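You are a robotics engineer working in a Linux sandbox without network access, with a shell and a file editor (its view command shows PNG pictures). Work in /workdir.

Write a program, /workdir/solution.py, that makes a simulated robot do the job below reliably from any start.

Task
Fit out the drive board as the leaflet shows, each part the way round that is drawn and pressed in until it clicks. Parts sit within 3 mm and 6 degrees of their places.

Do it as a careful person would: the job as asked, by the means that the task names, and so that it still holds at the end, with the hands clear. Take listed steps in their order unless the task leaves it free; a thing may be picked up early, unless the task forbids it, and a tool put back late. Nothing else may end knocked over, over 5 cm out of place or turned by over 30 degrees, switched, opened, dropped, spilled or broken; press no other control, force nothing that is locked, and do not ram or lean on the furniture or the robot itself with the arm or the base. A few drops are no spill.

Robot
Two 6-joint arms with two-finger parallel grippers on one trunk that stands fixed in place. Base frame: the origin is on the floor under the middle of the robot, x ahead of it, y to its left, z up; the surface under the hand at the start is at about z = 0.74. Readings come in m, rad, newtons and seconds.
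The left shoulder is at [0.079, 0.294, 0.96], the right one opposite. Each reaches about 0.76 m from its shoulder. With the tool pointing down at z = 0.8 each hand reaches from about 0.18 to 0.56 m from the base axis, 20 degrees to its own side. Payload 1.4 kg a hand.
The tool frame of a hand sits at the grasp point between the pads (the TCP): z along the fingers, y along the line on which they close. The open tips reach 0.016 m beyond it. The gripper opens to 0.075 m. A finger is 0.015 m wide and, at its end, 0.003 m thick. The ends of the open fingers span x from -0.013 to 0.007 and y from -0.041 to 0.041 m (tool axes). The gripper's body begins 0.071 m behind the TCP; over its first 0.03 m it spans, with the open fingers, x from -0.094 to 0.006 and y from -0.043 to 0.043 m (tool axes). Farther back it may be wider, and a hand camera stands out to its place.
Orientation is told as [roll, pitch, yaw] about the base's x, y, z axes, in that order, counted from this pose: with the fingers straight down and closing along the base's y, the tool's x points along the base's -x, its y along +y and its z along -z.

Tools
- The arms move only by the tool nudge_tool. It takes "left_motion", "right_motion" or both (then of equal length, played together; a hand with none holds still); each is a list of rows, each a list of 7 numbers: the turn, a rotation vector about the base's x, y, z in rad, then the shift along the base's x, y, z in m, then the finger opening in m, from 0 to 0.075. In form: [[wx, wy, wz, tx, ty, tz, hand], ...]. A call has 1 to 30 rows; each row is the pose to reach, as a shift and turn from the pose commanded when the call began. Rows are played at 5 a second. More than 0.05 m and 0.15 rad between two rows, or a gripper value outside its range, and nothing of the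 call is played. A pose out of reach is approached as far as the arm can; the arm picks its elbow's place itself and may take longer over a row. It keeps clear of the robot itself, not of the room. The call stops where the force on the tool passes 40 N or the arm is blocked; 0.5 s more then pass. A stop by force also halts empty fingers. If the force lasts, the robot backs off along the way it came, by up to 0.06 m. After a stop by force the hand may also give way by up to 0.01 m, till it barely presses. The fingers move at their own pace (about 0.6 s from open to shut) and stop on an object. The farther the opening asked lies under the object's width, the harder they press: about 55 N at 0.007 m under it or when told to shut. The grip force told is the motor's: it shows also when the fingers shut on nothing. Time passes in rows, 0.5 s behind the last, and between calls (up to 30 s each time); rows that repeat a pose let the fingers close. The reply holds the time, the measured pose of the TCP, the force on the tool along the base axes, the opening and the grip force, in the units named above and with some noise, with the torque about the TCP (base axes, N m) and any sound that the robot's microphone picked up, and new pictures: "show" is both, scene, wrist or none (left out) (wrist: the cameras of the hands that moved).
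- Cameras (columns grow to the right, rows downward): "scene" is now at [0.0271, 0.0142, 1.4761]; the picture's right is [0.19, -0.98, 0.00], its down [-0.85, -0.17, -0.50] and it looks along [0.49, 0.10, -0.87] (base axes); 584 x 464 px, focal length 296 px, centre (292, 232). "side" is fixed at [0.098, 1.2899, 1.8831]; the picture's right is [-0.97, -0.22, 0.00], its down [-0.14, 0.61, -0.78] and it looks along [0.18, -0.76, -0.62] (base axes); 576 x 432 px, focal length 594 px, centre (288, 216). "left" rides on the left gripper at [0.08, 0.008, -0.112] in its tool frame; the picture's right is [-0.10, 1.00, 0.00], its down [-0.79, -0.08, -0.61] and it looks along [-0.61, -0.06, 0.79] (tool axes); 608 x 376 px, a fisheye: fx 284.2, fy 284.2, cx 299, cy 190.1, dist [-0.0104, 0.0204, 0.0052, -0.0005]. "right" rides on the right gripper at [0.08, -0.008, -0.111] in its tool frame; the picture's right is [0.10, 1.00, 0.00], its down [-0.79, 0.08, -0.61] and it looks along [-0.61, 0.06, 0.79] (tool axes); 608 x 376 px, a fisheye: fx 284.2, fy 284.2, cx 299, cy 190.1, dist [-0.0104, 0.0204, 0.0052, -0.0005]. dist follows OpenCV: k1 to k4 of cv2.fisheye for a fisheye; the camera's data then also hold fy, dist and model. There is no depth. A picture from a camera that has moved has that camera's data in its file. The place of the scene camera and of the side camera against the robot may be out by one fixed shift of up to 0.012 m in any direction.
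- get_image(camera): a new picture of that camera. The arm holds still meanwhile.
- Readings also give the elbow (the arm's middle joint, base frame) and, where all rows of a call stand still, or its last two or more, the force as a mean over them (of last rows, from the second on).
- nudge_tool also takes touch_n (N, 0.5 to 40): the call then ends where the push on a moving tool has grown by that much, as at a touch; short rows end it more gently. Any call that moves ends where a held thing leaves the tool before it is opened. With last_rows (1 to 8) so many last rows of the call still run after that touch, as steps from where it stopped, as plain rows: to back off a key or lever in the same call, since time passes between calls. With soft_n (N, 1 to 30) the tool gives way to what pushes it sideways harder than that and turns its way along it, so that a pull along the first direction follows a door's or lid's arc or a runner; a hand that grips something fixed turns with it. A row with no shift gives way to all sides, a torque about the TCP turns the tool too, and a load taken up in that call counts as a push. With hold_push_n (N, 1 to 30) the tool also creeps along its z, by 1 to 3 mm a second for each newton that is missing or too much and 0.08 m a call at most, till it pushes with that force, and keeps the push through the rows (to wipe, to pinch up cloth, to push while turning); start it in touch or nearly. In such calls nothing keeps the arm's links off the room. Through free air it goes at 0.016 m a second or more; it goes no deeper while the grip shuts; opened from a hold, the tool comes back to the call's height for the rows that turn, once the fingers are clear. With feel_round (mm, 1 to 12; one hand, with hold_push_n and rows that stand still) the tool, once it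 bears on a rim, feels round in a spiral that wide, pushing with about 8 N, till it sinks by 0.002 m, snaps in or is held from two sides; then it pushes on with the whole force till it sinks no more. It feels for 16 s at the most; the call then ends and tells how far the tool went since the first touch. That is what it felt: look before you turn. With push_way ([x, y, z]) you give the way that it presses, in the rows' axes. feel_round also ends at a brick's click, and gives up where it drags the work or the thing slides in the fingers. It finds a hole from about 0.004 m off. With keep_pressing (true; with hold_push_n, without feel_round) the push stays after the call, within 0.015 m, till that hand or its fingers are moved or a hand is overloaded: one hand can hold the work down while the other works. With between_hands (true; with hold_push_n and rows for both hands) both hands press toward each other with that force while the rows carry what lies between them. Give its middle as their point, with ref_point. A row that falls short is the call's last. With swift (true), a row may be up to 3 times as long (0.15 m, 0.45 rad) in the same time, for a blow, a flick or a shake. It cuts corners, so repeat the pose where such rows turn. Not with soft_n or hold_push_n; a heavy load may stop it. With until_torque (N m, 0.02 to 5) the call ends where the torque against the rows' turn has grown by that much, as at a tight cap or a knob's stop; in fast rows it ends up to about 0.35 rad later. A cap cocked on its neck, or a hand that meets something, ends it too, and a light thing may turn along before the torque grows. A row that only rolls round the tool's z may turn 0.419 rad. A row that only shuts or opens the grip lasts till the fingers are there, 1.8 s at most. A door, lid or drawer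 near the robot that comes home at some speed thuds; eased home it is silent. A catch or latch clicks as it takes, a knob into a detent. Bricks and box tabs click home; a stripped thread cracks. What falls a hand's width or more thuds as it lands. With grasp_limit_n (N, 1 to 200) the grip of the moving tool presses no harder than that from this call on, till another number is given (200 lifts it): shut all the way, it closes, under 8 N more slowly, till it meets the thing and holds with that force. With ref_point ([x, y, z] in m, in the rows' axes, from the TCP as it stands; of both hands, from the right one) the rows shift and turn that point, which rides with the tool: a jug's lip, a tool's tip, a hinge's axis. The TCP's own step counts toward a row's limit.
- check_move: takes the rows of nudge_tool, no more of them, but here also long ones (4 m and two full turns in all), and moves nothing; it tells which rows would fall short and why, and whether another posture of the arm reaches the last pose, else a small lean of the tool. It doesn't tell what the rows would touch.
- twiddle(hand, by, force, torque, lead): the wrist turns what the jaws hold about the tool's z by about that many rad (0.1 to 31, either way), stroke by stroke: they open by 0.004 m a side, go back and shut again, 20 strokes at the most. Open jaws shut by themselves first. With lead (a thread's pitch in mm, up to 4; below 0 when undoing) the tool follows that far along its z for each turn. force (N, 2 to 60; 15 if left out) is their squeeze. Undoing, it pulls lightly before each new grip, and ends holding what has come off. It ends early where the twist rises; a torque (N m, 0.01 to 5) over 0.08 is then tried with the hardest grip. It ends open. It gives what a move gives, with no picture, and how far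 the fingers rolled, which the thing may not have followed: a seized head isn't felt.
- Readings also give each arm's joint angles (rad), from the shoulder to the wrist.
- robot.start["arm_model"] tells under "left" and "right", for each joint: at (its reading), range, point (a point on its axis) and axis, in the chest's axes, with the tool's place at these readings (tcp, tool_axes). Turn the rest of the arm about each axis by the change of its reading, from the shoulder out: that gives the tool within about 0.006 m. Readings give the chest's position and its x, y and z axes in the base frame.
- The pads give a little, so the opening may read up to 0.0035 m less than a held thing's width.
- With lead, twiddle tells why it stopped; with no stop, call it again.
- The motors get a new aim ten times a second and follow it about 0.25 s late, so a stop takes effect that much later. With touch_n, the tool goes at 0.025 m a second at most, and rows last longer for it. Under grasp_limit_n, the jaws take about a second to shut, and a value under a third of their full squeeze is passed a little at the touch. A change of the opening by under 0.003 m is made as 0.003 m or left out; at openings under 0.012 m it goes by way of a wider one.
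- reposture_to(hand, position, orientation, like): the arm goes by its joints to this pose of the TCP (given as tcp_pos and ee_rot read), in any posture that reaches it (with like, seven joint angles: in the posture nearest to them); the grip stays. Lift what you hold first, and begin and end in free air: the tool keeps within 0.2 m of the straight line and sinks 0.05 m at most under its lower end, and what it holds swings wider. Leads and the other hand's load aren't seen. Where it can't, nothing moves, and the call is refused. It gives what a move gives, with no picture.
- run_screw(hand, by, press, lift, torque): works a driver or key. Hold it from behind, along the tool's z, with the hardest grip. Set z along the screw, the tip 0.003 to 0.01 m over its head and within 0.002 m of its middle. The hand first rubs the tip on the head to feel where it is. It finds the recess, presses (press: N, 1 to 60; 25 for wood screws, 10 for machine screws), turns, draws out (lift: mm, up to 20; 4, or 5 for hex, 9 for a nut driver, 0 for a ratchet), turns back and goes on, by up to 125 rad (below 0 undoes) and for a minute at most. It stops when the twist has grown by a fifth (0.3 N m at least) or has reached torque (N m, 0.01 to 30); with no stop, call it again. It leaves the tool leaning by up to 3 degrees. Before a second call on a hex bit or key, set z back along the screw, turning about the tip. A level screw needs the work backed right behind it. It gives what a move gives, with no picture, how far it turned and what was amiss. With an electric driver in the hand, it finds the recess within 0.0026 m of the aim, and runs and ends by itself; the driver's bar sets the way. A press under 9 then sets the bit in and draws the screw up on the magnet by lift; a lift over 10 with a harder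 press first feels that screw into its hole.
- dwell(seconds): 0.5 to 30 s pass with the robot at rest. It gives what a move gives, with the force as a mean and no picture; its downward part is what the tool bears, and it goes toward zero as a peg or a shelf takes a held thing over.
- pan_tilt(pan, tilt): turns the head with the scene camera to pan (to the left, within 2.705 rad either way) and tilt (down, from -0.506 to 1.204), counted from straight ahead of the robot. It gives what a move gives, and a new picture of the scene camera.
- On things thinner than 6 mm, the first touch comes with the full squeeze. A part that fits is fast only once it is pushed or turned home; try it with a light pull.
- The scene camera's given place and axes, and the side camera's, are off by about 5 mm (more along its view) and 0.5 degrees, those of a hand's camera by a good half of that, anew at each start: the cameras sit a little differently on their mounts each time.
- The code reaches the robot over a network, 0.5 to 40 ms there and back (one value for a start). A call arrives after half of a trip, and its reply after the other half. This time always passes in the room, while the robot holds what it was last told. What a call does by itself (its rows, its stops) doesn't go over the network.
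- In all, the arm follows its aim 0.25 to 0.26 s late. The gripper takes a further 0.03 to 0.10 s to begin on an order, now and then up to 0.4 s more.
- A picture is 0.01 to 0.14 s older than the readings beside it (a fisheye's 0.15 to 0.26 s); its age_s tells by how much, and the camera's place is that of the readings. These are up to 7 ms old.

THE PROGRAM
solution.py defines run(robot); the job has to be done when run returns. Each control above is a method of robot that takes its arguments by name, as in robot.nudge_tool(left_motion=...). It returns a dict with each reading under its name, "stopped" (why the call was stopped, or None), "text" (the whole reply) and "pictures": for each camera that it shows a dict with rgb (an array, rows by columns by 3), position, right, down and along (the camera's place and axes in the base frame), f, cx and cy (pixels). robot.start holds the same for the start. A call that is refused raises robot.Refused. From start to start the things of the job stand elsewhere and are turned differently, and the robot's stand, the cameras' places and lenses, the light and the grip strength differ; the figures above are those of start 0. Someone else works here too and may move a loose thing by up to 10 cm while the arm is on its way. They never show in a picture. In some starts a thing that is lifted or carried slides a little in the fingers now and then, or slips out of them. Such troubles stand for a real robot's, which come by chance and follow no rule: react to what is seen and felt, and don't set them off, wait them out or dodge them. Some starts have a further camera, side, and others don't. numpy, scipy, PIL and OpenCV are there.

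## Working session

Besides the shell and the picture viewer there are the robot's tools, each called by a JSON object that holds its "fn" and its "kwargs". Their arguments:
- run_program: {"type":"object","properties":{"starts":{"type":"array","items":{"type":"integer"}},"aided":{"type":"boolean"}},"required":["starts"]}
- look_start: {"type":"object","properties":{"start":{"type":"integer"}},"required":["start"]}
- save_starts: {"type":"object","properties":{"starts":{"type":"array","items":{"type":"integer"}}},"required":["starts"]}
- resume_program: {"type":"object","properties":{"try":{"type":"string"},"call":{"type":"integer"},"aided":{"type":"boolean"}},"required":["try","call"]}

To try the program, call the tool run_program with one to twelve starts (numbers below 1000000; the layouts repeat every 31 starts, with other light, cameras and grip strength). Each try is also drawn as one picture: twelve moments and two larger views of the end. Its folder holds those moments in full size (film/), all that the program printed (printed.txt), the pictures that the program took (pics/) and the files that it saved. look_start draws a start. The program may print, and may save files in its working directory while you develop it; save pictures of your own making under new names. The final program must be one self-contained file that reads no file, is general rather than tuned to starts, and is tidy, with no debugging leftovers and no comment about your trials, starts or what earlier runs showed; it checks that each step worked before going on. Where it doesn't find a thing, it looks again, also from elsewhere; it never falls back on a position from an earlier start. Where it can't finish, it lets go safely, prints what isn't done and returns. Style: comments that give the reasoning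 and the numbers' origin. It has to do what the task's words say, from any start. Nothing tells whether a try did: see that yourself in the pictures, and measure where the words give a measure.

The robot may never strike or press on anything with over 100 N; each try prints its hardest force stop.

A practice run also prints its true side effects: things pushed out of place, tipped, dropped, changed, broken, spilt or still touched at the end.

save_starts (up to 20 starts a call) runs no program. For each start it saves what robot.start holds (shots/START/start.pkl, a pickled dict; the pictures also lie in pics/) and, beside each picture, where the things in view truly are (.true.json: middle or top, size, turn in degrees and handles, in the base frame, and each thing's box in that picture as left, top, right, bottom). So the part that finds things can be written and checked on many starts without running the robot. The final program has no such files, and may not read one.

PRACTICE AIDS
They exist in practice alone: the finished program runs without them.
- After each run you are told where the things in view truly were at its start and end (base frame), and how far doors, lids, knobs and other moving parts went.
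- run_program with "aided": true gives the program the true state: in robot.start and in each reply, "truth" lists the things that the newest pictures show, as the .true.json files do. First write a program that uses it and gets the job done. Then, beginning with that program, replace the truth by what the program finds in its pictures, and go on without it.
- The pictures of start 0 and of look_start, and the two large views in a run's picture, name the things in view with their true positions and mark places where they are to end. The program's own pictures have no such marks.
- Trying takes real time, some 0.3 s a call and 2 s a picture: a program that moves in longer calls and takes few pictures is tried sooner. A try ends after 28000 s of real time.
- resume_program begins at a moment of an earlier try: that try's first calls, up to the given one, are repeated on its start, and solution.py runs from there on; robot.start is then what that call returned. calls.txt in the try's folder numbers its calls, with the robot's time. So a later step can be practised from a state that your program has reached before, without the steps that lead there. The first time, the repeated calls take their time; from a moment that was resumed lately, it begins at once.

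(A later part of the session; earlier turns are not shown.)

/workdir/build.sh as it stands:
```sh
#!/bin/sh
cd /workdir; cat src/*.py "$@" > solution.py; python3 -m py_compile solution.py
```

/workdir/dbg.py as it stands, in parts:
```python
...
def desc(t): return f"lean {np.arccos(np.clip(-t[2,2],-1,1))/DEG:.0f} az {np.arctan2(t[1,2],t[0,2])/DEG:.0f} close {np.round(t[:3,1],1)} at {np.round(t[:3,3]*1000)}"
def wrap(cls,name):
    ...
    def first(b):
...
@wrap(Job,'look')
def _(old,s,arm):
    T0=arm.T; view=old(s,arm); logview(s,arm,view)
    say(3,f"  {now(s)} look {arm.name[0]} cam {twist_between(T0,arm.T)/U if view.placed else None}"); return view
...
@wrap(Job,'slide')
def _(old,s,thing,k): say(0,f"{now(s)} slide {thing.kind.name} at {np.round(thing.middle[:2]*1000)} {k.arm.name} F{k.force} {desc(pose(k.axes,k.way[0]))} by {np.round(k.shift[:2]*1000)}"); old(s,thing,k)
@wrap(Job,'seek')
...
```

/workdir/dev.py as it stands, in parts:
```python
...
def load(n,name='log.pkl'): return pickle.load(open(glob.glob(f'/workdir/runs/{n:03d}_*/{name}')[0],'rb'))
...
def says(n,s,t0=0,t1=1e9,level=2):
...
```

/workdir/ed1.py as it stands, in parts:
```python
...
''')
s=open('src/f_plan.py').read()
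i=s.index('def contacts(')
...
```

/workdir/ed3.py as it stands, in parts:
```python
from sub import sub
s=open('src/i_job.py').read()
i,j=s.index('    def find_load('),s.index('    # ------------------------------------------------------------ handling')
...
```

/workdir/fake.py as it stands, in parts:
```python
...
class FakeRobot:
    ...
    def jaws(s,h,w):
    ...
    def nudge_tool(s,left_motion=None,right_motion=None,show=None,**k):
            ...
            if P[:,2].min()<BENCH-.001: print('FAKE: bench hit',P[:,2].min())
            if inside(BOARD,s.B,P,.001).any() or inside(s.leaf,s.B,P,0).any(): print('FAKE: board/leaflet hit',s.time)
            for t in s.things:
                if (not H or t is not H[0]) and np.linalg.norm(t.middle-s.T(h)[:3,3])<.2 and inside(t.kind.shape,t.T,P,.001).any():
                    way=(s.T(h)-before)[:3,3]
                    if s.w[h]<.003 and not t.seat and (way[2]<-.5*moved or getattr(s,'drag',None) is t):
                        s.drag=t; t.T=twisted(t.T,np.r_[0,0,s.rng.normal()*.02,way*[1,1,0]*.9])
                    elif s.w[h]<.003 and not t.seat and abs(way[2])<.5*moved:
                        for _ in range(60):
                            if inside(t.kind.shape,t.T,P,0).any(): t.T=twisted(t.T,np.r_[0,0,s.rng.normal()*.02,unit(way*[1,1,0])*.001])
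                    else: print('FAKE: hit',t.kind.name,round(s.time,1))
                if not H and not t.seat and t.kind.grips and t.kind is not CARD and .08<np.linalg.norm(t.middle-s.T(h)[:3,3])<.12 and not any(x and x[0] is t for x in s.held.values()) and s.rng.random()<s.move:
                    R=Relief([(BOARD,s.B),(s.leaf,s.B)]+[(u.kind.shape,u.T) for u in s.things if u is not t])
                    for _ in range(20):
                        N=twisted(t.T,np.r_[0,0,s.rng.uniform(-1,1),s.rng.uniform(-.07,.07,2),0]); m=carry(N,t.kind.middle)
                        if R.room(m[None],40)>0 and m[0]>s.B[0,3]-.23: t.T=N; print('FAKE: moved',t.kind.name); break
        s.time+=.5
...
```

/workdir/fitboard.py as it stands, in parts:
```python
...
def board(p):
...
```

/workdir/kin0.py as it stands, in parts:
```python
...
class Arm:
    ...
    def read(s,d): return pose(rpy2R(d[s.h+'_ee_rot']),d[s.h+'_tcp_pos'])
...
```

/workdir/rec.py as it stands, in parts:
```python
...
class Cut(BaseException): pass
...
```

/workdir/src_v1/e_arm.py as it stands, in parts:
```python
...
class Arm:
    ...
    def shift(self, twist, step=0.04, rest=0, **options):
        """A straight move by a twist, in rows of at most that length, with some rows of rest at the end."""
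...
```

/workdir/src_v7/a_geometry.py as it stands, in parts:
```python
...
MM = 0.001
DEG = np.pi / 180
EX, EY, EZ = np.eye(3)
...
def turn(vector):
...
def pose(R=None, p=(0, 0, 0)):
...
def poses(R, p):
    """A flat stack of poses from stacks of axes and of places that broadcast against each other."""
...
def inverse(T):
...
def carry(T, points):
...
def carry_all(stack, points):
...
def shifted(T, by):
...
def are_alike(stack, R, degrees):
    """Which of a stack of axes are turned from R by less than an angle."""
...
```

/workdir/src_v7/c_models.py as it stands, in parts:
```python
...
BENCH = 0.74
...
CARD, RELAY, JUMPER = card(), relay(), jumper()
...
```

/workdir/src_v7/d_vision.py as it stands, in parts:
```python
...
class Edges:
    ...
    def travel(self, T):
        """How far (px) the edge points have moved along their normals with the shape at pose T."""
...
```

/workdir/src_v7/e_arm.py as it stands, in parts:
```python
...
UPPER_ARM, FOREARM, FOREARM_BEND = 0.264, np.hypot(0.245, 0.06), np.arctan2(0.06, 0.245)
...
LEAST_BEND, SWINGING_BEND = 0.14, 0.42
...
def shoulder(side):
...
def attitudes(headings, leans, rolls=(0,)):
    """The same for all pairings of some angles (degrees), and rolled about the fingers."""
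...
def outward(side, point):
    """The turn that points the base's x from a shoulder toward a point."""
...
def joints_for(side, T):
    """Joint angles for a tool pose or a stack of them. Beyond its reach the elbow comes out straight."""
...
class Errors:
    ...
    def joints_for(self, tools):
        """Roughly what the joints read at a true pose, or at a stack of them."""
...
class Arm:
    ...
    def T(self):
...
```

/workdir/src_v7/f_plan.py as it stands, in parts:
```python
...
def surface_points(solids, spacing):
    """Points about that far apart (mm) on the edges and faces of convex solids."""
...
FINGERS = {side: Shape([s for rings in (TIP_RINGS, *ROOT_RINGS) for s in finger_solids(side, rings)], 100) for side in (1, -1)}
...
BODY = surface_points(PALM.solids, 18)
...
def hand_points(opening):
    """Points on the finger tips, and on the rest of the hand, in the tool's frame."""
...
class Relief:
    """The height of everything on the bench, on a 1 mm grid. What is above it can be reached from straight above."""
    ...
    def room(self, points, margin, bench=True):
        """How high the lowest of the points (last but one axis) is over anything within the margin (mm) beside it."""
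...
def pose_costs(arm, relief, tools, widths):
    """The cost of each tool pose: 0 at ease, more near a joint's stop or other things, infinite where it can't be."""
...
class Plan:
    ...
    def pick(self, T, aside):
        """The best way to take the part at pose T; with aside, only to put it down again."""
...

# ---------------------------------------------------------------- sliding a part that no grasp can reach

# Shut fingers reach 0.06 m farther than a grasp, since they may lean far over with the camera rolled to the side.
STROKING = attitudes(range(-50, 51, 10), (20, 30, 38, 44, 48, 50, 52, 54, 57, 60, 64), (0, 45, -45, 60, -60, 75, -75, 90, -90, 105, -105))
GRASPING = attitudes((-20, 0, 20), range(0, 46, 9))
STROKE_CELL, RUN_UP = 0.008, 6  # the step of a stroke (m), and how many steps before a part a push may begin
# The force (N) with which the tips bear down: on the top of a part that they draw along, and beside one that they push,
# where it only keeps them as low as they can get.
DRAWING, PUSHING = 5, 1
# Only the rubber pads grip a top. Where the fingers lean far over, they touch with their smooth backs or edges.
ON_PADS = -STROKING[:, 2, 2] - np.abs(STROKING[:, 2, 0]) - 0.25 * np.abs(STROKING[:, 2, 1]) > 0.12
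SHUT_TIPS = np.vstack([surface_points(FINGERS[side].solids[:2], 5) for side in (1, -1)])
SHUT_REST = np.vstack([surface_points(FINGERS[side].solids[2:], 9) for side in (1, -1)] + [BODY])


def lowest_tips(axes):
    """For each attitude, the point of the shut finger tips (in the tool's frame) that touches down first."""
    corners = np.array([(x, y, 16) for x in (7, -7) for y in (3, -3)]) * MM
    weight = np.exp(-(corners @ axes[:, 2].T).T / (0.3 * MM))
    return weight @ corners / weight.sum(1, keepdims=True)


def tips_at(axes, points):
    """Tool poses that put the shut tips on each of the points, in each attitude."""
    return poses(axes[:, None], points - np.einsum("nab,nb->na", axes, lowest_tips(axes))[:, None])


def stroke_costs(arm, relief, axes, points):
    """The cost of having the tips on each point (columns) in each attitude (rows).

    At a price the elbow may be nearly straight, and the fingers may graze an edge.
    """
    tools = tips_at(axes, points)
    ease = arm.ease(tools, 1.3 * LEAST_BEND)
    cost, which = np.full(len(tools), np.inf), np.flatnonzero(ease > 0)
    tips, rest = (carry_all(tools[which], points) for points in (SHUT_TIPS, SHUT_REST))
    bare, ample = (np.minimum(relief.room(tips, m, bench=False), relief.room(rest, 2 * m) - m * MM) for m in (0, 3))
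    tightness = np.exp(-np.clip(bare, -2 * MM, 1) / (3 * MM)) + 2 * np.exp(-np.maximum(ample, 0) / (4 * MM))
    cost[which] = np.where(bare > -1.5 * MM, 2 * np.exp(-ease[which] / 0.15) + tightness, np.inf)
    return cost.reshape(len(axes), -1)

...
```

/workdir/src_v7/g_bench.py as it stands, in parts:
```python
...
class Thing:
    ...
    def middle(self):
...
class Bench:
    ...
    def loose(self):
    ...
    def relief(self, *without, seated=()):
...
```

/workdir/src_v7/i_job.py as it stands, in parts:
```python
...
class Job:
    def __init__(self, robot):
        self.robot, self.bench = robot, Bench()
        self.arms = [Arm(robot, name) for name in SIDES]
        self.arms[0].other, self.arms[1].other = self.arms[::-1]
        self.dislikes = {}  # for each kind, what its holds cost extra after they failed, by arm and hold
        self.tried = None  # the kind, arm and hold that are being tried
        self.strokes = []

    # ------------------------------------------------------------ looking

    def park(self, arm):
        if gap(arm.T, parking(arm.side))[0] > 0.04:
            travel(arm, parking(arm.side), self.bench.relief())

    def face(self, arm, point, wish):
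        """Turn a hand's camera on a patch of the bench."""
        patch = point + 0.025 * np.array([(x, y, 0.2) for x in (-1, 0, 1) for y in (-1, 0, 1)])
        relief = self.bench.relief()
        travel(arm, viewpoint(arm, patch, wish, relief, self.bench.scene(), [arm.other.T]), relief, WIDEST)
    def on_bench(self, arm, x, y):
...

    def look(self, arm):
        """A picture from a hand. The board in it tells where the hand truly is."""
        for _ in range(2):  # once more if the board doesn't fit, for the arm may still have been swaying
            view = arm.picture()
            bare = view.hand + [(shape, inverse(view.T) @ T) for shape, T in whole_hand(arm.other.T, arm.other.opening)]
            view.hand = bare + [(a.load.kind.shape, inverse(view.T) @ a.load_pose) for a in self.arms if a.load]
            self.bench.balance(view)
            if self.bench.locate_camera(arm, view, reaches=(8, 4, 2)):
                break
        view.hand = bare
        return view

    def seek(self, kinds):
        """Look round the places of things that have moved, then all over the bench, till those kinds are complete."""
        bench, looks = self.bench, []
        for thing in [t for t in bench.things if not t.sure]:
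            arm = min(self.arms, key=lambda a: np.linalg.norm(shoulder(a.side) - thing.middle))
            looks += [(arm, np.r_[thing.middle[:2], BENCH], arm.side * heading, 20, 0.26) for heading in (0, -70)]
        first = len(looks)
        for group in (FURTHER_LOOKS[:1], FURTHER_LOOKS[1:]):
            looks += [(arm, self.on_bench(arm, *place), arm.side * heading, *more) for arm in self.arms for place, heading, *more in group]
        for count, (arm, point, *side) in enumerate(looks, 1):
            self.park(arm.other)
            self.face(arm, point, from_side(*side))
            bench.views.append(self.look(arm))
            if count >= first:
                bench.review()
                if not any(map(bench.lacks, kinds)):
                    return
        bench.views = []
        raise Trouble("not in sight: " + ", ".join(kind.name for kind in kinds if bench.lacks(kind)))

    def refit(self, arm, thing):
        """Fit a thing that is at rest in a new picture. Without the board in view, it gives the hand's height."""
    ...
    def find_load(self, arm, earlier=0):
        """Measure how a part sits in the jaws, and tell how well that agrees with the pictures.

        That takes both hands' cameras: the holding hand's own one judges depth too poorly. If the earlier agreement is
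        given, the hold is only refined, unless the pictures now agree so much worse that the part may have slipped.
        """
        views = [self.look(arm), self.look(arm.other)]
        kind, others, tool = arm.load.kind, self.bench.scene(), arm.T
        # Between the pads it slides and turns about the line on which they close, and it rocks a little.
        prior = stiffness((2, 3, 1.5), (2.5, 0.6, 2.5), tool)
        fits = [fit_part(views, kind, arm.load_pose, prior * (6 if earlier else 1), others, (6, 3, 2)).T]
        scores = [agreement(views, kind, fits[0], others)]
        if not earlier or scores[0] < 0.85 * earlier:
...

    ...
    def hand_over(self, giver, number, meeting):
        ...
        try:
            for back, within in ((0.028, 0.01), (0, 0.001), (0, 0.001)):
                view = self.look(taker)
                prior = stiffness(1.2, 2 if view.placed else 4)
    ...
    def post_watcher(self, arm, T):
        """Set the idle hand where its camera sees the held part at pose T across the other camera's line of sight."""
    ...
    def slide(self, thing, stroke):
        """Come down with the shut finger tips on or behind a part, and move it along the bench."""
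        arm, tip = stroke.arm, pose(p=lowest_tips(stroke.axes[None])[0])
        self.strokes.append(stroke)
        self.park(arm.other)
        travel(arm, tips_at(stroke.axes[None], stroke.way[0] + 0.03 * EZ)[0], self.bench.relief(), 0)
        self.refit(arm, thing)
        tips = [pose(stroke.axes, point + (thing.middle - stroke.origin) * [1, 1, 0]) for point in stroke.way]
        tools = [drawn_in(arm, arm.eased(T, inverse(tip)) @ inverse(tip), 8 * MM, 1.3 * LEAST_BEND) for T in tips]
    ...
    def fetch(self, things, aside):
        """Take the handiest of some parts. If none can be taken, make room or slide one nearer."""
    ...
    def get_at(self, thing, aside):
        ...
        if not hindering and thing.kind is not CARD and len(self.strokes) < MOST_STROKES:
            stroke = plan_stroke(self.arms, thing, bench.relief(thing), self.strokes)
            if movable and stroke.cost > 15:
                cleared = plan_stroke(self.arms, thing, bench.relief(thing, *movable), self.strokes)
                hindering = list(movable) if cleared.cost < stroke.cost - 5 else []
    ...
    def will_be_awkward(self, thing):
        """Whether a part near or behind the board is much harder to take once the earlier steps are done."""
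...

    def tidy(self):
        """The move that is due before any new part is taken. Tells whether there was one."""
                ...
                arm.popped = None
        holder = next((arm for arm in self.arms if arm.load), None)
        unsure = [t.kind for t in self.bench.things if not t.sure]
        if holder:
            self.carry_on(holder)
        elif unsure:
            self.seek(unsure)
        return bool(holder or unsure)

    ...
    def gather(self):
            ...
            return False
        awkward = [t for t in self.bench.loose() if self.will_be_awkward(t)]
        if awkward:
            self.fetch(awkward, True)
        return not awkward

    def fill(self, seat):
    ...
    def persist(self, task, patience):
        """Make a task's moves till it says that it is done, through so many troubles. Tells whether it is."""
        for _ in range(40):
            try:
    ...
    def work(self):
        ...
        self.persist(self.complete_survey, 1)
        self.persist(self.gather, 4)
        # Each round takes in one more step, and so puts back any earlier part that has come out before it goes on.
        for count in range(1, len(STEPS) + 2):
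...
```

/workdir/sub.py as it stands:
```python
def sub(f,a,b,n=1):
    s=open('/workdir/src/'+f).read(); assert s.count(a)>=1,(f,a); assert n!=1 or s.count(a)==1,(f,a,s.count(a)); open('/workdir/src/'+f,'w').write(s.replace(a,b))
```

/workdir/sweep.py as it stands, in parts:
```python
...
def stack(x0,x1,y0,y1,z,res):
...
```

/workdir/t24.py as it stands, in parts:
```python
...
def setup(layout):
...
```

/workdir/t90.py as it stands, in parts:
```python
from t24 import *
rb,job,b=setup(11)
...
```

```bash
cd /workdir && cat sub.py && python3 - <<'E'
import re
s=open('src/f_plan.py').read()
i=s.index('# ---------------------------------------------------------------- sliding a part')
new='''# ---------------------------------------------------------------- sliding a part that no grasp can reach

# Shut fingers reach 0.06 m farther than a grasp, since they may lean far over with the camera rolled to the side.
STROKING = attitudes(range(-50, 51, 10), (20, 30, 34, 38, 44, 48, 50, 52, 54, 57, 60, 64),
                     (0, 20, -20, 45, -45, 60, -60, 75, -75, 90, -90, 105, -105))
GRASPING = attitudes((-20, 0, 20), range(0, 46, 9))
STROKE_CELL, RUN_UP = 0.008, 6  # the step of a stroke (m), and how many steps before a part a push may begin
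# The force (N) with which the tips bear down: on the top of a part that they draw along, and beside one that they push,
# where it only keeps them as low as they can get.
DRAWING, PUSHING = 5, 1
# Only the rubber pads grip a top. Where the fingers lean far over, they touch with their smooth backs or edges.
ON_PADS = -STROKING[:, 2, 2] - np.abs(STROKING[:, 2, 0]) - 0.25 * np.abs(STROKING[:, 2, 1]) > 0.12
SHUT_TIPS = np.vstack([surface_points(FINGERS[side].solids[:2], 5) for side in (1, -1)])
SHUT_REST = np.vstack([surface_points(FINGERS[side].solids[2:], 9) for side in (1, -1)] + [BODY])


class Pusher:
    """What a part is slid with: the shut finger tips, or another part that stands out of the jaws.

    It has points that may touch, the corners among them, and the rest, all in the tool's frame.
    """

    def __init__(self, arm):
        self.arm, self.is_bare = arm, arm.load is None
        if self.is_bare:
            self.corners = np.array([(x, y, 16) for x in (7, -7) for y in (3, -3)]) * MM
            self.tips, self.rest = SHUT_TIPS, SHUT_REST
        else:
            shape, to_tool = arm.load.kind.shape, inverse(arm.hold)
            self.corners, self.tips = carry(to_tool, shape.corners), carry(to_tool, surface_points(shape.solids, 5))
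            self.rest = np.vstack(hand_points(arm.width))

    def lowest(self, axes):
        """For each attitude, the point that touches down first."""
        heights = axes[:, 2] @ self.corners.T
        weight = np.exp((heights.min(1, keepdims=True) - heights) / (0.3 * MM))
        return weight @ self.corners / weight.sum(1, keepdims=True)

    def at(self, axes, points):
        """Tool poses that put the lowest point on each of the points, in each attitude."""
        return poses(axes[:, None], points - np.einsum("nab,nb->na", axes, self.lowest(axes))[:, None])

    def costs(self, relief, axes, points):
        """The cost of being on each point (columns) in each attitude (rows).

        At a price the elbow may be nearly straight, and the fingers may graze an edge.
        """
        tools = self.at(axes, points)
        ease = self.arm.ease(tools, 1.3 * LEAST_BEND)
        cost, which = np.full(len(tools), np.inf), np.flatnonzero(ease > 0)
        tips, rest = (carry_all(tools[which], points) for points in (self.tips, self.rest))
        bare, ample = (np.minimum(relief.room(tips, m, bench=False), relief.room(rest, 2 * m) - m * MM) for m in (0, 3))
        tightness = np.exp(-np.clip(bare, -2 * MM, 1) / (3 * MM)) + 2 * np.exp(-np.maximum(ample, 0) / (4 * MM))
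        cost[which] = np.where(bare > -1.5 * MM, 2 * np.exp(-ease[which] / 0.15) + tightness, np.inf)
        return cost.reshape(len(axes), -1)


def ways_out(arms, thing, relief, earlier):
    """On a grid about a part: the cost of sliding it from each cell to where it can be grasped, and each cell's toll."""
    centre, top = carry(thing.T, thing.kind.weight_centre), carry(thing.T, thing.kind.shape.corners)[:, 2].max()
    steps = np.arange(-30, 31) * STROKE_CELL
    cells = np.stack(np.broadcast_arrays(centre[0] + steps[:, None], centre[1] + steps[None], BENCH + MM), -1)
    # The part may rub along the board where it has to, but the way leads through the open where there is room.
    rubbing, narrow = (relief.room(cells[..., None, :], margin) < 0 for margin in (16, 26))
    rubbing[29:32, 29:32] = False
    open_cells = np.nonzero(~rubbing & (cells[..., 0] > 0.25))
    distance, toll = np.full((2, *rubbing.shape), np.inf)
    for arm in arms:
        axes, at = outward(arm.side, centre) @ GRASPING, cells[open_cells] + EZ * max(1.5 * MM, top - BENCH - 0.019)
        tools = Pusher(arm, None).at(axes, at)
        tools[:, :2, 3] += 3 * MM * tools[:, :2, 2]
        # The part turns as it slides, so a place is the better the more ways a hand can get at it there.
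        ways = (pose_costs(arm, relief, tools, round(2 * thing.kind.radius, 3)).reshape(len(axes), -1) < 1.4).sum(0)
        distance[open_cells] = np.minimum(distance[open_cells], np.where(ways, 4 * np.exp(-ways / 3), np.inf))
        # From 0.7 m out, the fingers have ever fewer ways to get behind it.
        far = np.maximum(np.linalg.norm((at - shoulder(arm.side))[:, :2], axis=1) - 0.7, 0) / 0.02
        toll[open_cells] = np.minimum(toll[open_cells], 1 + narrow[open_cells] + far)
    # Where it lies, and where the earlier strokes began, no grasp was found, whatever this rough test says.
    for place in [centre] + [stroke.origin for stroke in earlier]:
        distance[np.linalg.norm((cells - place)[..., :2], axis=-1) < 0.025] = np.inf
    for _ in range(90):
        distance = np.minimum(distance, toll + minimum_filter(distance, footprint=[[0, 1, 0], [1, 1, 1], [0, 1, 0]]))
        distance = np.minimum(distance, 1.41 * toll + minimum_filter(distance, 3))
    return distance, toll


class Stroke:
    """A pusher's straight way in one attitude, the force (N) it bears down with, and the part's place and shift."""

    def __init__(self, cost, pusher=None, axes=None, way=None, force=0, origin=None, shift=None):
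        self.cost, self.pusher, self.axes, self.way, self.force = cost, pusher, axes, way, force
        self.origin, self.shift = origin, shift


def contacts(pusher, thing, relief, own, earlier):
    """Where a pusher could move a part, the best first: the point, the force, some attitudes and a price for each.

    It pushes from the side, as low as can be and a little past the middle, or the pads draw the part along by its top.
    """
    centre, top = carry(thing.T, thing.kind.weight_centre), own.heights.max()
    level, towards = thing.T[:3, np.argsort(np.abs(thing.T[2, :3]))[:2]], outward(pusher.arm.side, centre)
    found = [(2 * z / (top - BENCH), np.r_[centre[:2], BENCH + z] + past * towards[:, 0], PUSHING)
             for z in (0.001, 0.005, 0.011, 0.017) for past in (0.003, 0.009) if BENCH + z < top - 0.004]
    for offset in np.array(list(itertools.product((0, -7, 7, -10.5, 10.5), repeat=2))) * MM:
        point = np.r_[(centre + level @ offset)[:2], top]
        steps = 2.5 * MM * np.vstack([np.eye(2), -np.eye(2)])
        if pusher.is_bare and all(own.room(point[None] + level @ step, 0) < 2 * MM for step in steps):
            # The leaning tips give way by about 2 mm toward the shoulder.
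            price = 3 + np.linalg.norm(offset) / 0.005 + (top - BENCH) / 0.005
            found.append((price, point + 2 * MM * towards[:, 0], DRAWING))
    rated, axes = [], towards @ STROKING
    for price, point, force in found:
        # What has left the part lying here before costs more, and after three times it is given up.
        failed = [stroke for stroke in earlier if np.linalg.norm(stroke.origin - thing.middle) < 0.012
                  and (stroke.force, stroke.pusher.is_bare) == (force, pusher.is_bare)]
        prices = price + np.where((ON_PADS | (force == PUSHING)) & (len(failed) < 3), 0, np.inf)
        for stroke in failed:
            prices += 1 + 3 * (stroke.pusher.arm is pusher.arm) * are_alike(axes, stroke.axes, 25)
        costs = prices + 2 * pusher.costs(relief, axes, point[None])[:, 0]
        order = np.argsort(costs)[:min(40, np.isfinite(costs).sum())]
        rated.append((costs.min(), point, force, axes[order], prices[order]))
    return [contact for cost, *contact in sorted(rated, key=lambda contact: contact[0]) if cost < np.inf]


def first_touch(part, stacks, heading):
    """Where each of some stacks of points, moving along a heading, first meets the points of a part."""
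    def cell(points):
        sideways = points @ np.cross(EZ, heading)
        return tuple(np.clip(np.round(value / (2 * MM)).astype(int) + 20, 0, 40) for value in (sideways, points[..., 2]))

    front = np.ones((41, 41))
    np.minimum.at(front, cell(part), part @ heading)
    ways = front[cell(stacks)] - stacks @ heading
    weight = np.exp((ways.min(1, keepdims=True) - ways) / MM)
    return np.einsum("np,npa->na", weight, stacks) / weight.sum(1, keepdims=True)


def plan_stroke(pushers, thing, relief, earlier):
    """The best stroke for bringing a part toward a place where a hand can grasp it."""
    centre, own = carry(thing.T, thing.kind.weight_centre), Relief([(thing.kind.shape, thing.T)])
    surface, height = carry(thing.T, surface_points(thing.kind.shape.solids, 1.5)), own.heights.max() - BENCH
    distance, toll = ways_out([pushers[0].arm, pushers[0].arm.other], thing, relief, earlier)
    best = Stroke(np.inf)
    for pusher in pushers:
        options = contacts(pusher, thing, relief, own, earlier)
        for heading in [turn(EZ * angle * DEG)[:, 0] for angle in range(0, 360, 15)]:
            index = tuple(np.round(30 + np.arange(18)[:, None] * heading[:2]).astype(int).T)
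            left = distance[index] + 0.4 * np.cumsum(toll[index])
            # Drawn by its top, a part tips over unless its leading edge is about as far ahead as it is tall.
            draws = [o for o in options if o[1] == DRAWING and ((surface - o[0]) @ heading).max() > 0.8 * height]
            for point, force, axes, prices in [o for o in options if o[1] == PUSHING] + draws[:3]:
                # A pushed part turns off the tips after some 60 mm. A drawn one stays behind every other time.
                pushes = force == PUSHING
                most, likely = (8, left) if pushes else (5 if height > 0.017 else 17, (left + left[0]) / 2)
                ends = [end for end in range(3, most + 1) if likely[end] < min(left[0], best.cost - prices.min())]
                if not ends:
                    continue
                way = point + STROKE_CELL * np.arange(-RUN_UP * pushes, ends[-1] + 1)[:, None] * heading
                costs, firsts = pusher.costs(relief, axes, way), np.zeros(len(axes), int)
                if pushes:
                    # The tips come down at the last place before the part that is clear of it.
                    tips = carry_all(pusher.at(axes, way[:RUN_UP]), pusher.tips)
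                    clear = own.room(tips, 4, bench=False).reshape(len(axes), -1) > 2 * MM
                    firsts = np.where(clear, np.arange(RUN_UP), 0).max(1)
                    costs[~clear.any(1)] = np.inf
                    # The part veers away from the side on which it is touched, which had better be the far one.
                    touch = first_touch(surface - centre, tips[::RUN_UP] - centre, heading)
                    aside = (touch - 3 * MM * EX) @ np.cross(EZ, heading)
                    prices = prices + np.abs(aside) / (3 * MM) + 2 * (centre[2] + touch[:, 2] - point[2]) / height
                for k, end in itertools.product(range(len(axes)), ends):
                    span = slice(firsts[k], firsts[k] + end + 1 + pushes)
                    cost = costs[k, span].max() + costs[k, span].mean() + likely[end] + prices[k]
                    if cost < best.cost:
                        best = Stroke(cost, pusher, axes[k], way[span], force, thing.middle, end * STROKE_CELL * heading)
    return best


'''
new=new.replace('''    def __init__(self, arm):
        self.arm, self.is_bare = arm, arm.load is None
''','''    def __init__(self, arm, load=None):
        self.arm, self.is_bare = arm, load is None
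''').replace('shape, to_tool = arm.load.kind.shape','shape, to_tool = load.kind.shape').replace('Pusher(arm, None)','Pusher(arm)')
open('src/f_plan.py','w').write(s[:i]+new)
E
tail -c 200 src_v7/f_plan.py | od -c | tail -3
python3 - <<'E'
import os; os.chdir('/workdir')
from sub import sub
sub('i_job.py','''    def look(self, arm):
        """A picture from a hand. The board in it tells where the hand truly is."""''','''    def look(self, arm, at_load=False):
        """A picture from a hand. The board in it tells where the hand truly is. Held parts count as hiding it."""''')
sub('i_job.py','''        view.hand = bare
        return view''','''        view.hand = bare if at_load else view.hand
        return view''')
sub('i_job.py','views = [self.look(arm), self.look(arm.other)]','views = [self.look(arm, at_load=True), self.look(arm.other, at_load=True)]')
sub('i_job.py','view = self.look(taker)','view = self.look(taker, at_load=True)')
sub('i_job.py','''        bench, looks = self.bench, []
        for thing in [t for t in bench.things if not t.sure]:
            arm = min(self.arms, key=''','''        bench, arms, looks = self.bench, [arm for arm in self.arms if not arm.load], []
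        for thing in [t for t in bench.things if not t.sure]:
            arm = min(arms, key=''')
sub('i_job.py','''            looks += [(arm, self.on_bench(arm, *place), arm.side * heading, *more) for arm in self.arms for place, heading, *more in group]''',
'''            looks += [(arm, self.on_bench(arm, *place), arm.side * heading, *more)
                      for arm in arms for place, heading, *more in group]''')
sub('i_job.py','''        """Come down with the shut finger tips on or behind a part, and move it along the bench."""
        arm, tip = stroke.arm, pose(p=lowest_tips(stroke.axes[None])[0])
        self.strokes.append(stroke)
        self.park(arm.other)
        travel(arm, tips_at(stroke.axes[None], stroke.way[0] + 0.03 * EZ)[0], self.bench.relief(), 0)
        self.refit(arm, thing)
''','''        """Come down with a pusher on or behind a part, and move the part along the bench."""
        arm, tip, hold = stroke.pusher.arm, pose(p=stroke.pusher.lowest(stroke.axes[None])[0]), stroke.pusher.arm.hold
        self.strokes.append(stroke)
        self.park(arm.other)
        travel(arm, stroke.pusher.at(stroke.axes[None], stroke.way[0] + 0.03 * EZ)[0], self.bench.relief(), 0)
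        if arm.load and self.post_watcher(arm, arm.load_pose):
            self.find_load(arm)
            tip = inverse(arm.hold) @ hold @ tip
            self.park(arm.other)
        self.refit(arm, thing)
''')
sub('i_job.py','''            stroke = plan_stroke(self.arms, thing, bench.relief(thing), self.strokes)
            if movable and stroke.cost > 15:
                cleared = plan_stroke(self.arms, thing,''','''            pushers = [Pusher(arm) for arm in self.arms]
            stroke = plan_stroke(pushers, thing, bench.relief(thing), self.strokes)
            if movable and stroke.cost > 15:
                cleared = plan_stroke(pushers, thing,''')
sub('i_job.py','''        awkward = [t for t in self.bench.loose() if self.will_be_awkward(t)]
        if awkward:
            self.fetch(awkward, True)
        return not awkward
''','''        awkward = self.awkward_parts()
        if awkward:
            self.fetch(awkward, True)
        return not awkward

    def nudge_with_card(self):
        """Where no finger gets down behind the board, the card does: held for its slot, it stands out by 0.04 m."""
        bench, arm = self.bench, self.holder
        if self.unsure:
            self.seek(self.unsure)
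            return False
        stuck = [t for t in self.awkward_parts() if self.plan(t).pick(t.T, True).cost == np.inf]
        cards = [t for t in bench.loose() if t.kind is CARD]
        if stuck and cards and not arm:
            self.fetch(cards, False)
            return False
        for thing in stuck if arm else ():
            stroke = plan_stroke([Pusher(arm, arm.load)], thing, bench.relief(thing), self.strokes)
            if stroke.cost < np.inf:
                self.slide(thing, stroke)
                return False
        return True
''')
sub('i_job.py','''    def tidy(self):''','''    def awkward_parts(self):
        """The outermost first, as the way out from behind the board leads sideways."""
        things = filter(self.will_be_awkward, self.bench.loose())
        return sorted(things, key=lambda t: -abs(t.middle[1] - self.bench.board[1, 3]))

    def tidy(self):''')
sub('i_job.py','''        holder = next((arm for arm in self.arms if arm.load), None)
        unsure = [t.kind for t in self.bench.things if not t.sure]
        if holder:
            self.carry_on(holder)
        elif unsure:
            self.seek(unsure)
        return bool(holder or unsure)''','''        if self.holder:
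            self.carry_on(self.holder)
        elif self.unsure:
            self.seek(self.unsure)
        else:
            return False
        return True''')
sub('i_job.py','''        holder = next((arm for arm in self.arms if arm.load), None)
        if holder:
            holder.meant = None
            self.carry_on(holder)
            return False''','''        if self.holder:
            self.holder.meant = None
            self.carry_on(self.holder)
            return False''')
sub('i_job.py','''        self.strokes = []

''','''        self.strokes = []

    @property
    def holder(self):
        return next((arm for arm in self.arms if arm.load), None)

    @property
    def unsure(self):
        """The kinds of the things that aren't where they were last seen."""
        return [t.kind for t in self.bench.things if not t.sure]

''')
sub('i_job.py','''        self.persist(self.gather, 4)
''','''        if not self.persist(self.gather, 4):
            self.persist(self.nudge_with_card, 4)
            self.persist(self.gather, 4)
''')
sub('i_job.py','for _ in range(40):','for _ in range(60):')
E
sed -i 's/{k.arm.name} F{k.force}/{k.pusher.arm.name} {"" if k.pusher.is_bare else "card "}F{k.force} c{k.cost:.0f}/; s/def _(old,s,arm):\n    T0/XX/' dbg.py
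python3 - <<'E'
s=open('/workdir/dbg.py').read()
s=s.replace('''{k.pusher.arm.name} {"" if k.pusher.is_bare else "card "}F''',"""{k.pusher.arm.name} {'' if k.pusher.is_bare else 'card '}F""")
s=s.replace("def _(old,s,arm):\n    T0=arm.T; view=old(s,arm);","def _(old,s,arm,**k):\n    T0=arm.T; view=old(s,arm,**k);")
open('/workdir/dbg.py','w').write(s)
E
cat > t40.py <<'E'
from t24 import *
for layout in map(int,sys.argv[1:]):
    rb,job,b=setup(layout); costs=[]; in_nudge=[False]
    def seat(thing,cost): thing.seat=job.plan(thing).seat; thing.T=b.board@thing.seat.T; costs.append(round(cost))
    def take(thing,pick,aside):
        if aside or pick.cost>7.5 or in_nudge[0]: print(f"  {layout} take {thing.kind.name} {pick.arm.name} {'aside' if aside else ''} {pick.cost:.1f} {desc(thing.T@pick.hold)}")
        if in_nudge[0]:
            a=pick.arm; a.load,a.hold,a.width=thing,pick.hold,pick.span; b.take(thing)
        elif aside:
            plan=job.plan(thing); stages,onward,_=plan.staging; thing.T=stages[onward.argmin()]
        else: seat(thing,pick.cost)
    def carry_on(arm): t,arm.load=arm.load,None; seat(t,0); b.things.append(t)
    def slide(thing,k):
        job.strokes.append(k); q=joints_for(k.pusher.arm.side,k.pusher.at(k.axes[None],k.way))
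        print(f"  {layout} slide {thing.kind.name} at {np.round(thing.middle[:2]*1000)} {k.pusher.arm.name} {'' if k.pusher.is_bare else 'card '}F{k.force} c{k.cost:.1f} {desc(pose(k.axes,k.way[0]))} by {np.round(k.shift[:2]*1000)} elbow {q[:,2].min()-FOREARM_BEND:.2f} after {len(costs)} cpu {time.time()-t0:.0f}",flush=True)
        if k.force==PUSHING or layout!=11: thing.T=shifted(thing.T,k.shift)
    old=job.nudge_with_card
    def nudge():
        in_nudge[0]=True
        try: return old()
        finally: in_nudge[0]=False
    job.take,job.slide,job.nudge_with_card,job.carry_on=take,slide,nudge,carry_on; job.survey=job.complete_survey=lambda:True; t0=time.time()
    if os.environ.get('SHORT'): job.fill=lambda seat:True
    job.work(); print(layout,len(costs),costs,round(time.time()-t0),flush=True)
E
sed -i 's/^from t24 import \*/from t24 import *\nimport os/' t40.py; head -12 dev.py
./build.sh rec.py dbg.py; (SHORT=1 timeout 560 python3 t40.py 11 > /tmp/a11.txt 2>&1 & SHORT=1 timeout 560 python3 t40.py 9 > /tmp/a9.txt 2>&1; wait); cat /tmp/a11.txt /tmp/a9.txt
```

```text
def sub(f,a,b,n=1):
    s=open('/workdir/src/'+f).read(); assert s.count(a)>=1,(f,a); assert n!=1 or s.count(a)==1,(f,a,s.count(a)); open('/workdir/src/'+f,'w').write(s.replace(a,b))
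0000260   e   a   d   i   n   g   )  \n                   r   e   t   u
0000300   r   n       b   e   s   t  \n
0000310
import os
os.environ['OMP_NUM_THREADS']=os.environ['OPENBLAS_NUM_THREADS']='1'
import glob,pickle,time,sys
for _f in sorted(glob.glob('/workdir/src/*.py')): exec(compile(open(_f).read(),_f,'exec'))
from mont import mont
from truths import truth
np.set_printoptions(precision=2,suppress=True,linewidth=200)
def load(n,name='log.pkl'): return pickle.load(open(glob.glob(f'/workdir/runs/{n:03d}_*/{name}')[0],'rb'))
def pic(d): return list(d['pictures'].values())[0]
def overlay(view,items,others=(),f=3,box=None,pad=14,gamma=.75):
    im=(255*(np.clip(view.rgb,0,255)/255)**gamma).astype(np.uint8)[...,::-1]
    Es=[Edges(view,s,T,others,2) for s,T in items]
fake lacks scrap tray
fake lacks fuse holder
fake lacks card stand
  11 slide loop jumper at [554. 104.] left F5 c11.0 lean 38 az -32 close [-0.3  0.8 -0.5] at [557. 103. 754.] by [ 6. 23.] elbow 1.41 after 0 cpu 29
  11 slide loop jumper at [554. 104.] left F5 c12.0 lean 38 az -42 close [ 0.4  0.9 -0.2] at [557. 103. 754.] by [ 6. 23.] elbow 1.30 after 0 cpu 46
  11 slide loop jumper at [554. 104.] left F5 c13.0 lean 44 az -62 close [ 0.1  0.8 -0.6] at [557. 103. 754.] by [ 6. 23.] elbow 1.12 after 0 cpu 62
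  11 slide yellow fuse at [723. -10.] left F5 c38.9 lean 52 az -15 close [-0.6  0.2 -0.8] at [729.  -3. 750.] by [  0. 136.] elbow 0.27 after 0 cpu 89
  11 slide yellow fuse at [723. -10.] left F5 c42.9 lean 52 az -15 close [-0.6  0.2 -0.8] at [729.  -3. 750.] by [  0. 136.] elbow 0.27 after 0 cpu 109
  11 slide yellow fuse at [723. -10.] left F5 c46.9 lean 52 az -15 close [-0.6  0.2 -0.8] at [729.  -3. 750.] by [  0. 136.] elbow 0.27 after 0 cpu 128
Trying again: the loop jumper is out of reach
Trying again: the loop jumper is out of reach
Trying again: the loop jumper is out of reach
Trying again: the loop jumper is out of reach
  11 take processor card right  4.9 lean 48 az 30 close [-0.5  0.9  0. ] at [ 689. -287.  784.]
  11 slide yellow fuse at [723. -10.] right card F1 c29.1 lean 64 az 14 close [0.3 0.6 0.8] at [731. -40. 741.] by [ 0. 64.] elbow 0.46 after 0 cpu 262
  11 slide yellow fuse at [723.  54.] right card F1 c19.5 lean 64 az 18 close [0.3 0.4 0.9] at [731.  24. 745.] by [ 0. 24.] elbow 0.21 after 0 cpu 272
  11 slide yellow fuse at [723.  78.] left F1 c14.2 lean 57 az -48 close [ 0.7 -0.   0.7] at [743.  53. 745.] by [-17.  62.] elbow 0.34 after 1 cpu 311
Trying again: the loop jumper is out of reach
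Trying again: the loop jumper is out of reach
Trying again: the loop jumper is out of reach
Trying again: the loop jumper is out of reach
11 1 [0] 441
fake lacks scrap tray
fake lacks fuse holder
  9 slide yellow fuse at [755. 168.] left F1 c7.5 lean 54 az -20 close [0.6 0.  0.8] at [774. 155. 745.] by [-40.  40.] elbow 0.35 after 0 cpu 22
  9 slide green fuse at [722.  98.] left F1 c9.4 lean 54 az -47 close [0.8 0.2 0.6] at [734.  80. 745.] by [-24.  42.] elbow 0.36 after 0 cpu 41
  9 take green fuse left aside 9.1 lean 52 az -50 close [0.8 0.6 0. ] at [688. 152. 759.]
  9 slide relay at [719.  28.] left F1 c24.5 lean 57 az -33 close [0.7 0.4 0.6] at [718. -10. 757.] by [17. 62.] elbow 0.27 after 0 cpu 75
  9 slide relay at [736.  90.] left F1 c12.7 lean 57 az -28 close [0.7 0.4 0.6] at [746.  54. 757.] by [-17.  62.] elbow 0.24 after 0 cpu 89
9 0 [] 95
```

```bash
cd /workdir && cat > cutg.py <<'E'
@wrap(Job,'fill')
def _(old,s,seat): raise Cut()
E
./build.sh rec.py dbg.py cutg.py
```

```text
(no output)
```

{"fn": "run_program", "kwargs": {"starts": [42,71], "aided": true}}

```text
start 42: the program ran to its end; ended at 826 s after 263 calls; force stops 0; side effects: none; picture: runs/026_start42/film.png
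truly, at the start (base frame, m): processor card middle [0.705, -0.278, 0.776], turned -60.0 degrees; motor driver middle [0.405, 0.08, 0.755], turned -110.0 degrees; motor driver middle [0.495, -0.256, 0.755], turned 95.0 degrees; motor driver middle [0.46, 0.017, 0.755], turned -89.0 degrees; motor driver middle [0.565, -0.214, 0.753], turned -148.0 degrees; motor driver middle [0.49, 0.253, 0.753], turned -142.0 degrees; motor driver middle [0.453, -0.115, 0.753], turned 7.0 degrees; blade fuse middle [0.723, -0.01, 0.745], turned -171.0 degrees; blade fuse middle [0.717, 0.2, 0.745], turned -64.0 degrees; blade fuse middle [0.383, 0.187, 0.745], turned 66.0 degrees; plug-in relay middle [0.594, -0.3, 0.754], turned 10.0 degrees; plug-in relay middle [0.421, -0.247, 0.754], turned -158.0 degrees; loop jumper middle [0.554, 0.104, 0.747], turned 11.0 degrees; fuse holder middle [0.595, 0.165, 0.75], turned -90.0 degrees; gripper finger middle [0.539, -0.611, 0.778], turned -90.0 degrees; scrap tray middle [0.555, -0.41, 0.754], turned -90.0 degrees
truly, at the end (base frame, m): processor card middle [0.674, -0.04, 0.798], turned -90.0 degrees; motor driver middle [0.405, 0.08, 0.755], turned -110.0 degrees; motor driver middle [0.495, -0.256, 0.755], turned 95.0 degrees; motor driver middle [0.46, 0.017, 0.755], turned -89.0 degrees; motor driver middle [0.565, -0.214, 0.753], turned -148.0 degrees; motor driver middle [0.49, 0.253, 0.753], turned -142.0 degrees; motor driver middle [0.453, -0.115, 0.753], turned 7.0 degrees; blade fuse middle [0.711, 0.189, 0.745], turned -168.0 degrees; blade fuse middle [0.386, -0.168, 0.745], turned -55.0 degrees; blade fuse middle [0.383, 0.187, 0.745], turned 66.0 degrees; plug-in relay middle [0.594, -0.3, 0.754], turned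 10.0 degrees; plug-in relay middle [0.421, -0.247, 0.754], turned -158.0 degrees; loop jumper middle [0.554, 0.104, 0.747], turned 11.0 degrees; fuse holder middle [0.595, 0.165, 0.75], turned -90.0 degrees; leaflet middle [0.894, -0.012, 0.873], turned -83.0 degrees; label feeder middle [0.556, 0.45, 0.777], turned -90.0 degrees
t51 slide yellow fuse at [711. -14.] left F5 c36 lean 52 az -6 close [-0.6  0.1 -0.8] at [717. -14. 751.] by [  0. 136.]
t99 seek ['yellow fuse']
t110 slide yellow fuse at [711. -15.] left F5 c41 lean 52 az -16 close [-0.6  0.2 -0.8] at [717.  -9. 750.] by [  0. 136.]
t157 seek ['yellow fuse']
t168 slide yellow fuse at [711. -15.] left F5 c46 lean 52 az -16 close [-0.5  0.4 -0.8] at [710.  -9. 750.] by [  0. 136.]
t213 seek ['yellow fuse']
Trying again: the loop jumper is out of reach
Trying again: the loop jumper is out of reach
Trying again: the loop jumper is out of reach
Trying again: the loop jumper is out of reach
t273 slide yellow fuse at [712. -15.] right card F1 c29 lean 57 az 14 close [0.5 0.4 0.8] at [719. -45. 745.] by [ 0. 56.]
t315 seek ['yellow fuse']
t335 slide yellow fuse at [703.  20.] right card F1 c46 lean 57 az 17 close [0.4 0.4 0.8] at [697. -13. 745.] by [10. 39.]
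t397 seek ['yellow fuse']
t417 slide yellow fuse at [709.  46.] right card F1 c23 lean 64 az 18 close [0.3 0.4 0.9] at [702.  13. 745.] by [ 8. 31.]
t477 seek ['yellow fuse']
t492 slide yellow fuse at [708.  65.] right card F1 c23 lean 64 az 20 close [0.4 0.1 0.9] at [711.  39. 745.] by [ 0. 24.]
t552 seek ['yellow fuse']
t689 slide yellow fuse at [707.  80.] left F5 c17 lean 54 az -28 close [-0.4  0.5 -0.8] at [707.  84. 751.] by [ 0. 80.]
t724 seek ['yellow fuse']
t736 slide yellow fuse at [707. 100.] left F1 c14 lean 48 az -47 close [0.8 0.1 0.5] at [708.  72. 741.] by [ 0. 64.]
t772 seek ['yellow fuse']
t788 slide yellow fuse at [707. 142.] left F1 c7 lean 50 az -13 close [0.6 0.6 0.5] at [721. 121. 745.] by [-12.  46.]
t807 seek ['yellow fuse']
Trying again: the loop jumper is out of reach
Trying again: the loop jumper is out of reach
Trying again: the loop jumper is out of reach
Trying again: the loop jumper is out of reach
CUT
cpu 664

start 71: the program ran to its end; ended at 440 s after 162 calls; force stops 0; side effects: none; picture: runs/026_start71/film.png
truly, at the start (base frame, m): processor card middle [0.604, -0.244, 0.776], turned -100.0 degrees; motor driver middle [0.433, 0.042, 0.755], turned -29.0 degrees; motor driver middle [0.392, 0.137, 0.755], turned 165.0 degrees; motor driver middle [0.468, -0.128, 0.755], turned -113.0 degrees; motor driver middle [0.446, 0.142, 0.753], turned -96.0 degrees; motor driver middle [0.397, 0.2, 0.753], turned 122.0 degrees; motor driver middle [0.438, -0.067, 0.753], turned -11.0 degrees; blade fuse middle [0.755, 0.168, 0.745], turned -82.0 degrees; blade fuse middle [0.722, 0.098, 0.745], turned -50.0 degrees; blade fuse middle [0.526, 0.122, 0.745], turned 102.0 degrees; plug-in relay middle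 [0.495, -0.207, 0.754], turned -56.0 degrees; plug-in relay middle [0.719, 0.028, 0.754], turned 80.0 degrees; loop jumper middle [0.561, 0.22, 0.747], turned -160.0 degrees; fuse holder middle [0.595, 0.165, 0.75], turned -90.0 degrees; gripper finger middle [0.539, -0.611, 0.778], turned -90.0 degrees; scrap tray middle [0.555, -0.41, 0.754], turned -90.0 degrees
truly, at the end (base frame, m): processor card middle [0.604, -0.244, 0.776], turned -100.0 degrees; motor driver middle [0.433, 0.042, 0.755], turned -29.0 degrees; motor driver middle [0.392, 0.137, 0.755], turned 165.0 degrees; motor driver middle [0.468, -0.128, 0.755], turned -113.0 degrees; motor driver middle [0.446, 0.142, 0.753], turned -96.0 degrees; motor driver middle [0.397, 0.2, 0.753], turned 122.0 degrees; motor driver middle [0.438, -0.067, 0.753], turned -11.0 degrees; blade fuse middle [0.387, -0.141, 0.745], turned -89.0 degrees; blade fuse middle [0.417, -0.225, 0.745], turned -59.0 degrees; blade fuse middle [0.526, 0.122, 0.745], turned 102.0 degrees; plug-in relay middle [0.495, -0.207, 0.754], turned -56.0 degrees; plug-in relay middle [0.729, 0.199, 0.754], turned 46.0 degrees; loop jumper middle [0.561, 0.22, 0.747], turned -160.0 degrees; fuse holder middle [0.595, 0.165, 0.75], turned -90.0 degrees; label feeder middle [0.556, 0.45, 0.777], turned -90.0 degrees; shipping label middle [0.523, 0.45, 0.815], turned -90.0 degrees
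t63 slide yellow fuse at [771. 169.] left F1 c10 lean 57 az -30 close [ 0.6 -0.   0.8] at [797. 156. 745.] by [-45.  45.]
t110 seek ['yellow fuse']
t125 slide green fuse at [738.  99.] left F1 c15 lean 52 az -46 close [0.8 0.2 0.6] at [737.  70. 745.] by [ 0. 64.]
t162 seek ['green fuse']
t226 slide green fuse at [731. 140.] left F1 c9 lean 50 az -33 close [0.8 0.3 0.5] at [722. 113. 745.] by [10. 39.]
t253 seek ['green fuse']
t311 slide relay at [735.  30.] left F1 c35 lean 57 az -22 close [-0.2  0.6 -0.7] at [726. -14. 757.] by [17. 62.]
t335 seek ['relay']
t350 slide relay at [749.  84.] left F1 c21 lean 54 az -28 close [0.7 0.2 0.7] at [751.  55. 757.] by [ 0. 64.]
t378 seek ['relay']
t397 slide relay at [764. 141.] left F1 c12 lean 57 az -3 close [-0.5  0.3 -0.8] at [782.  90. 757.] by [-14.  54.]
t430 seek ['relay']
CUT
cpu 271
```

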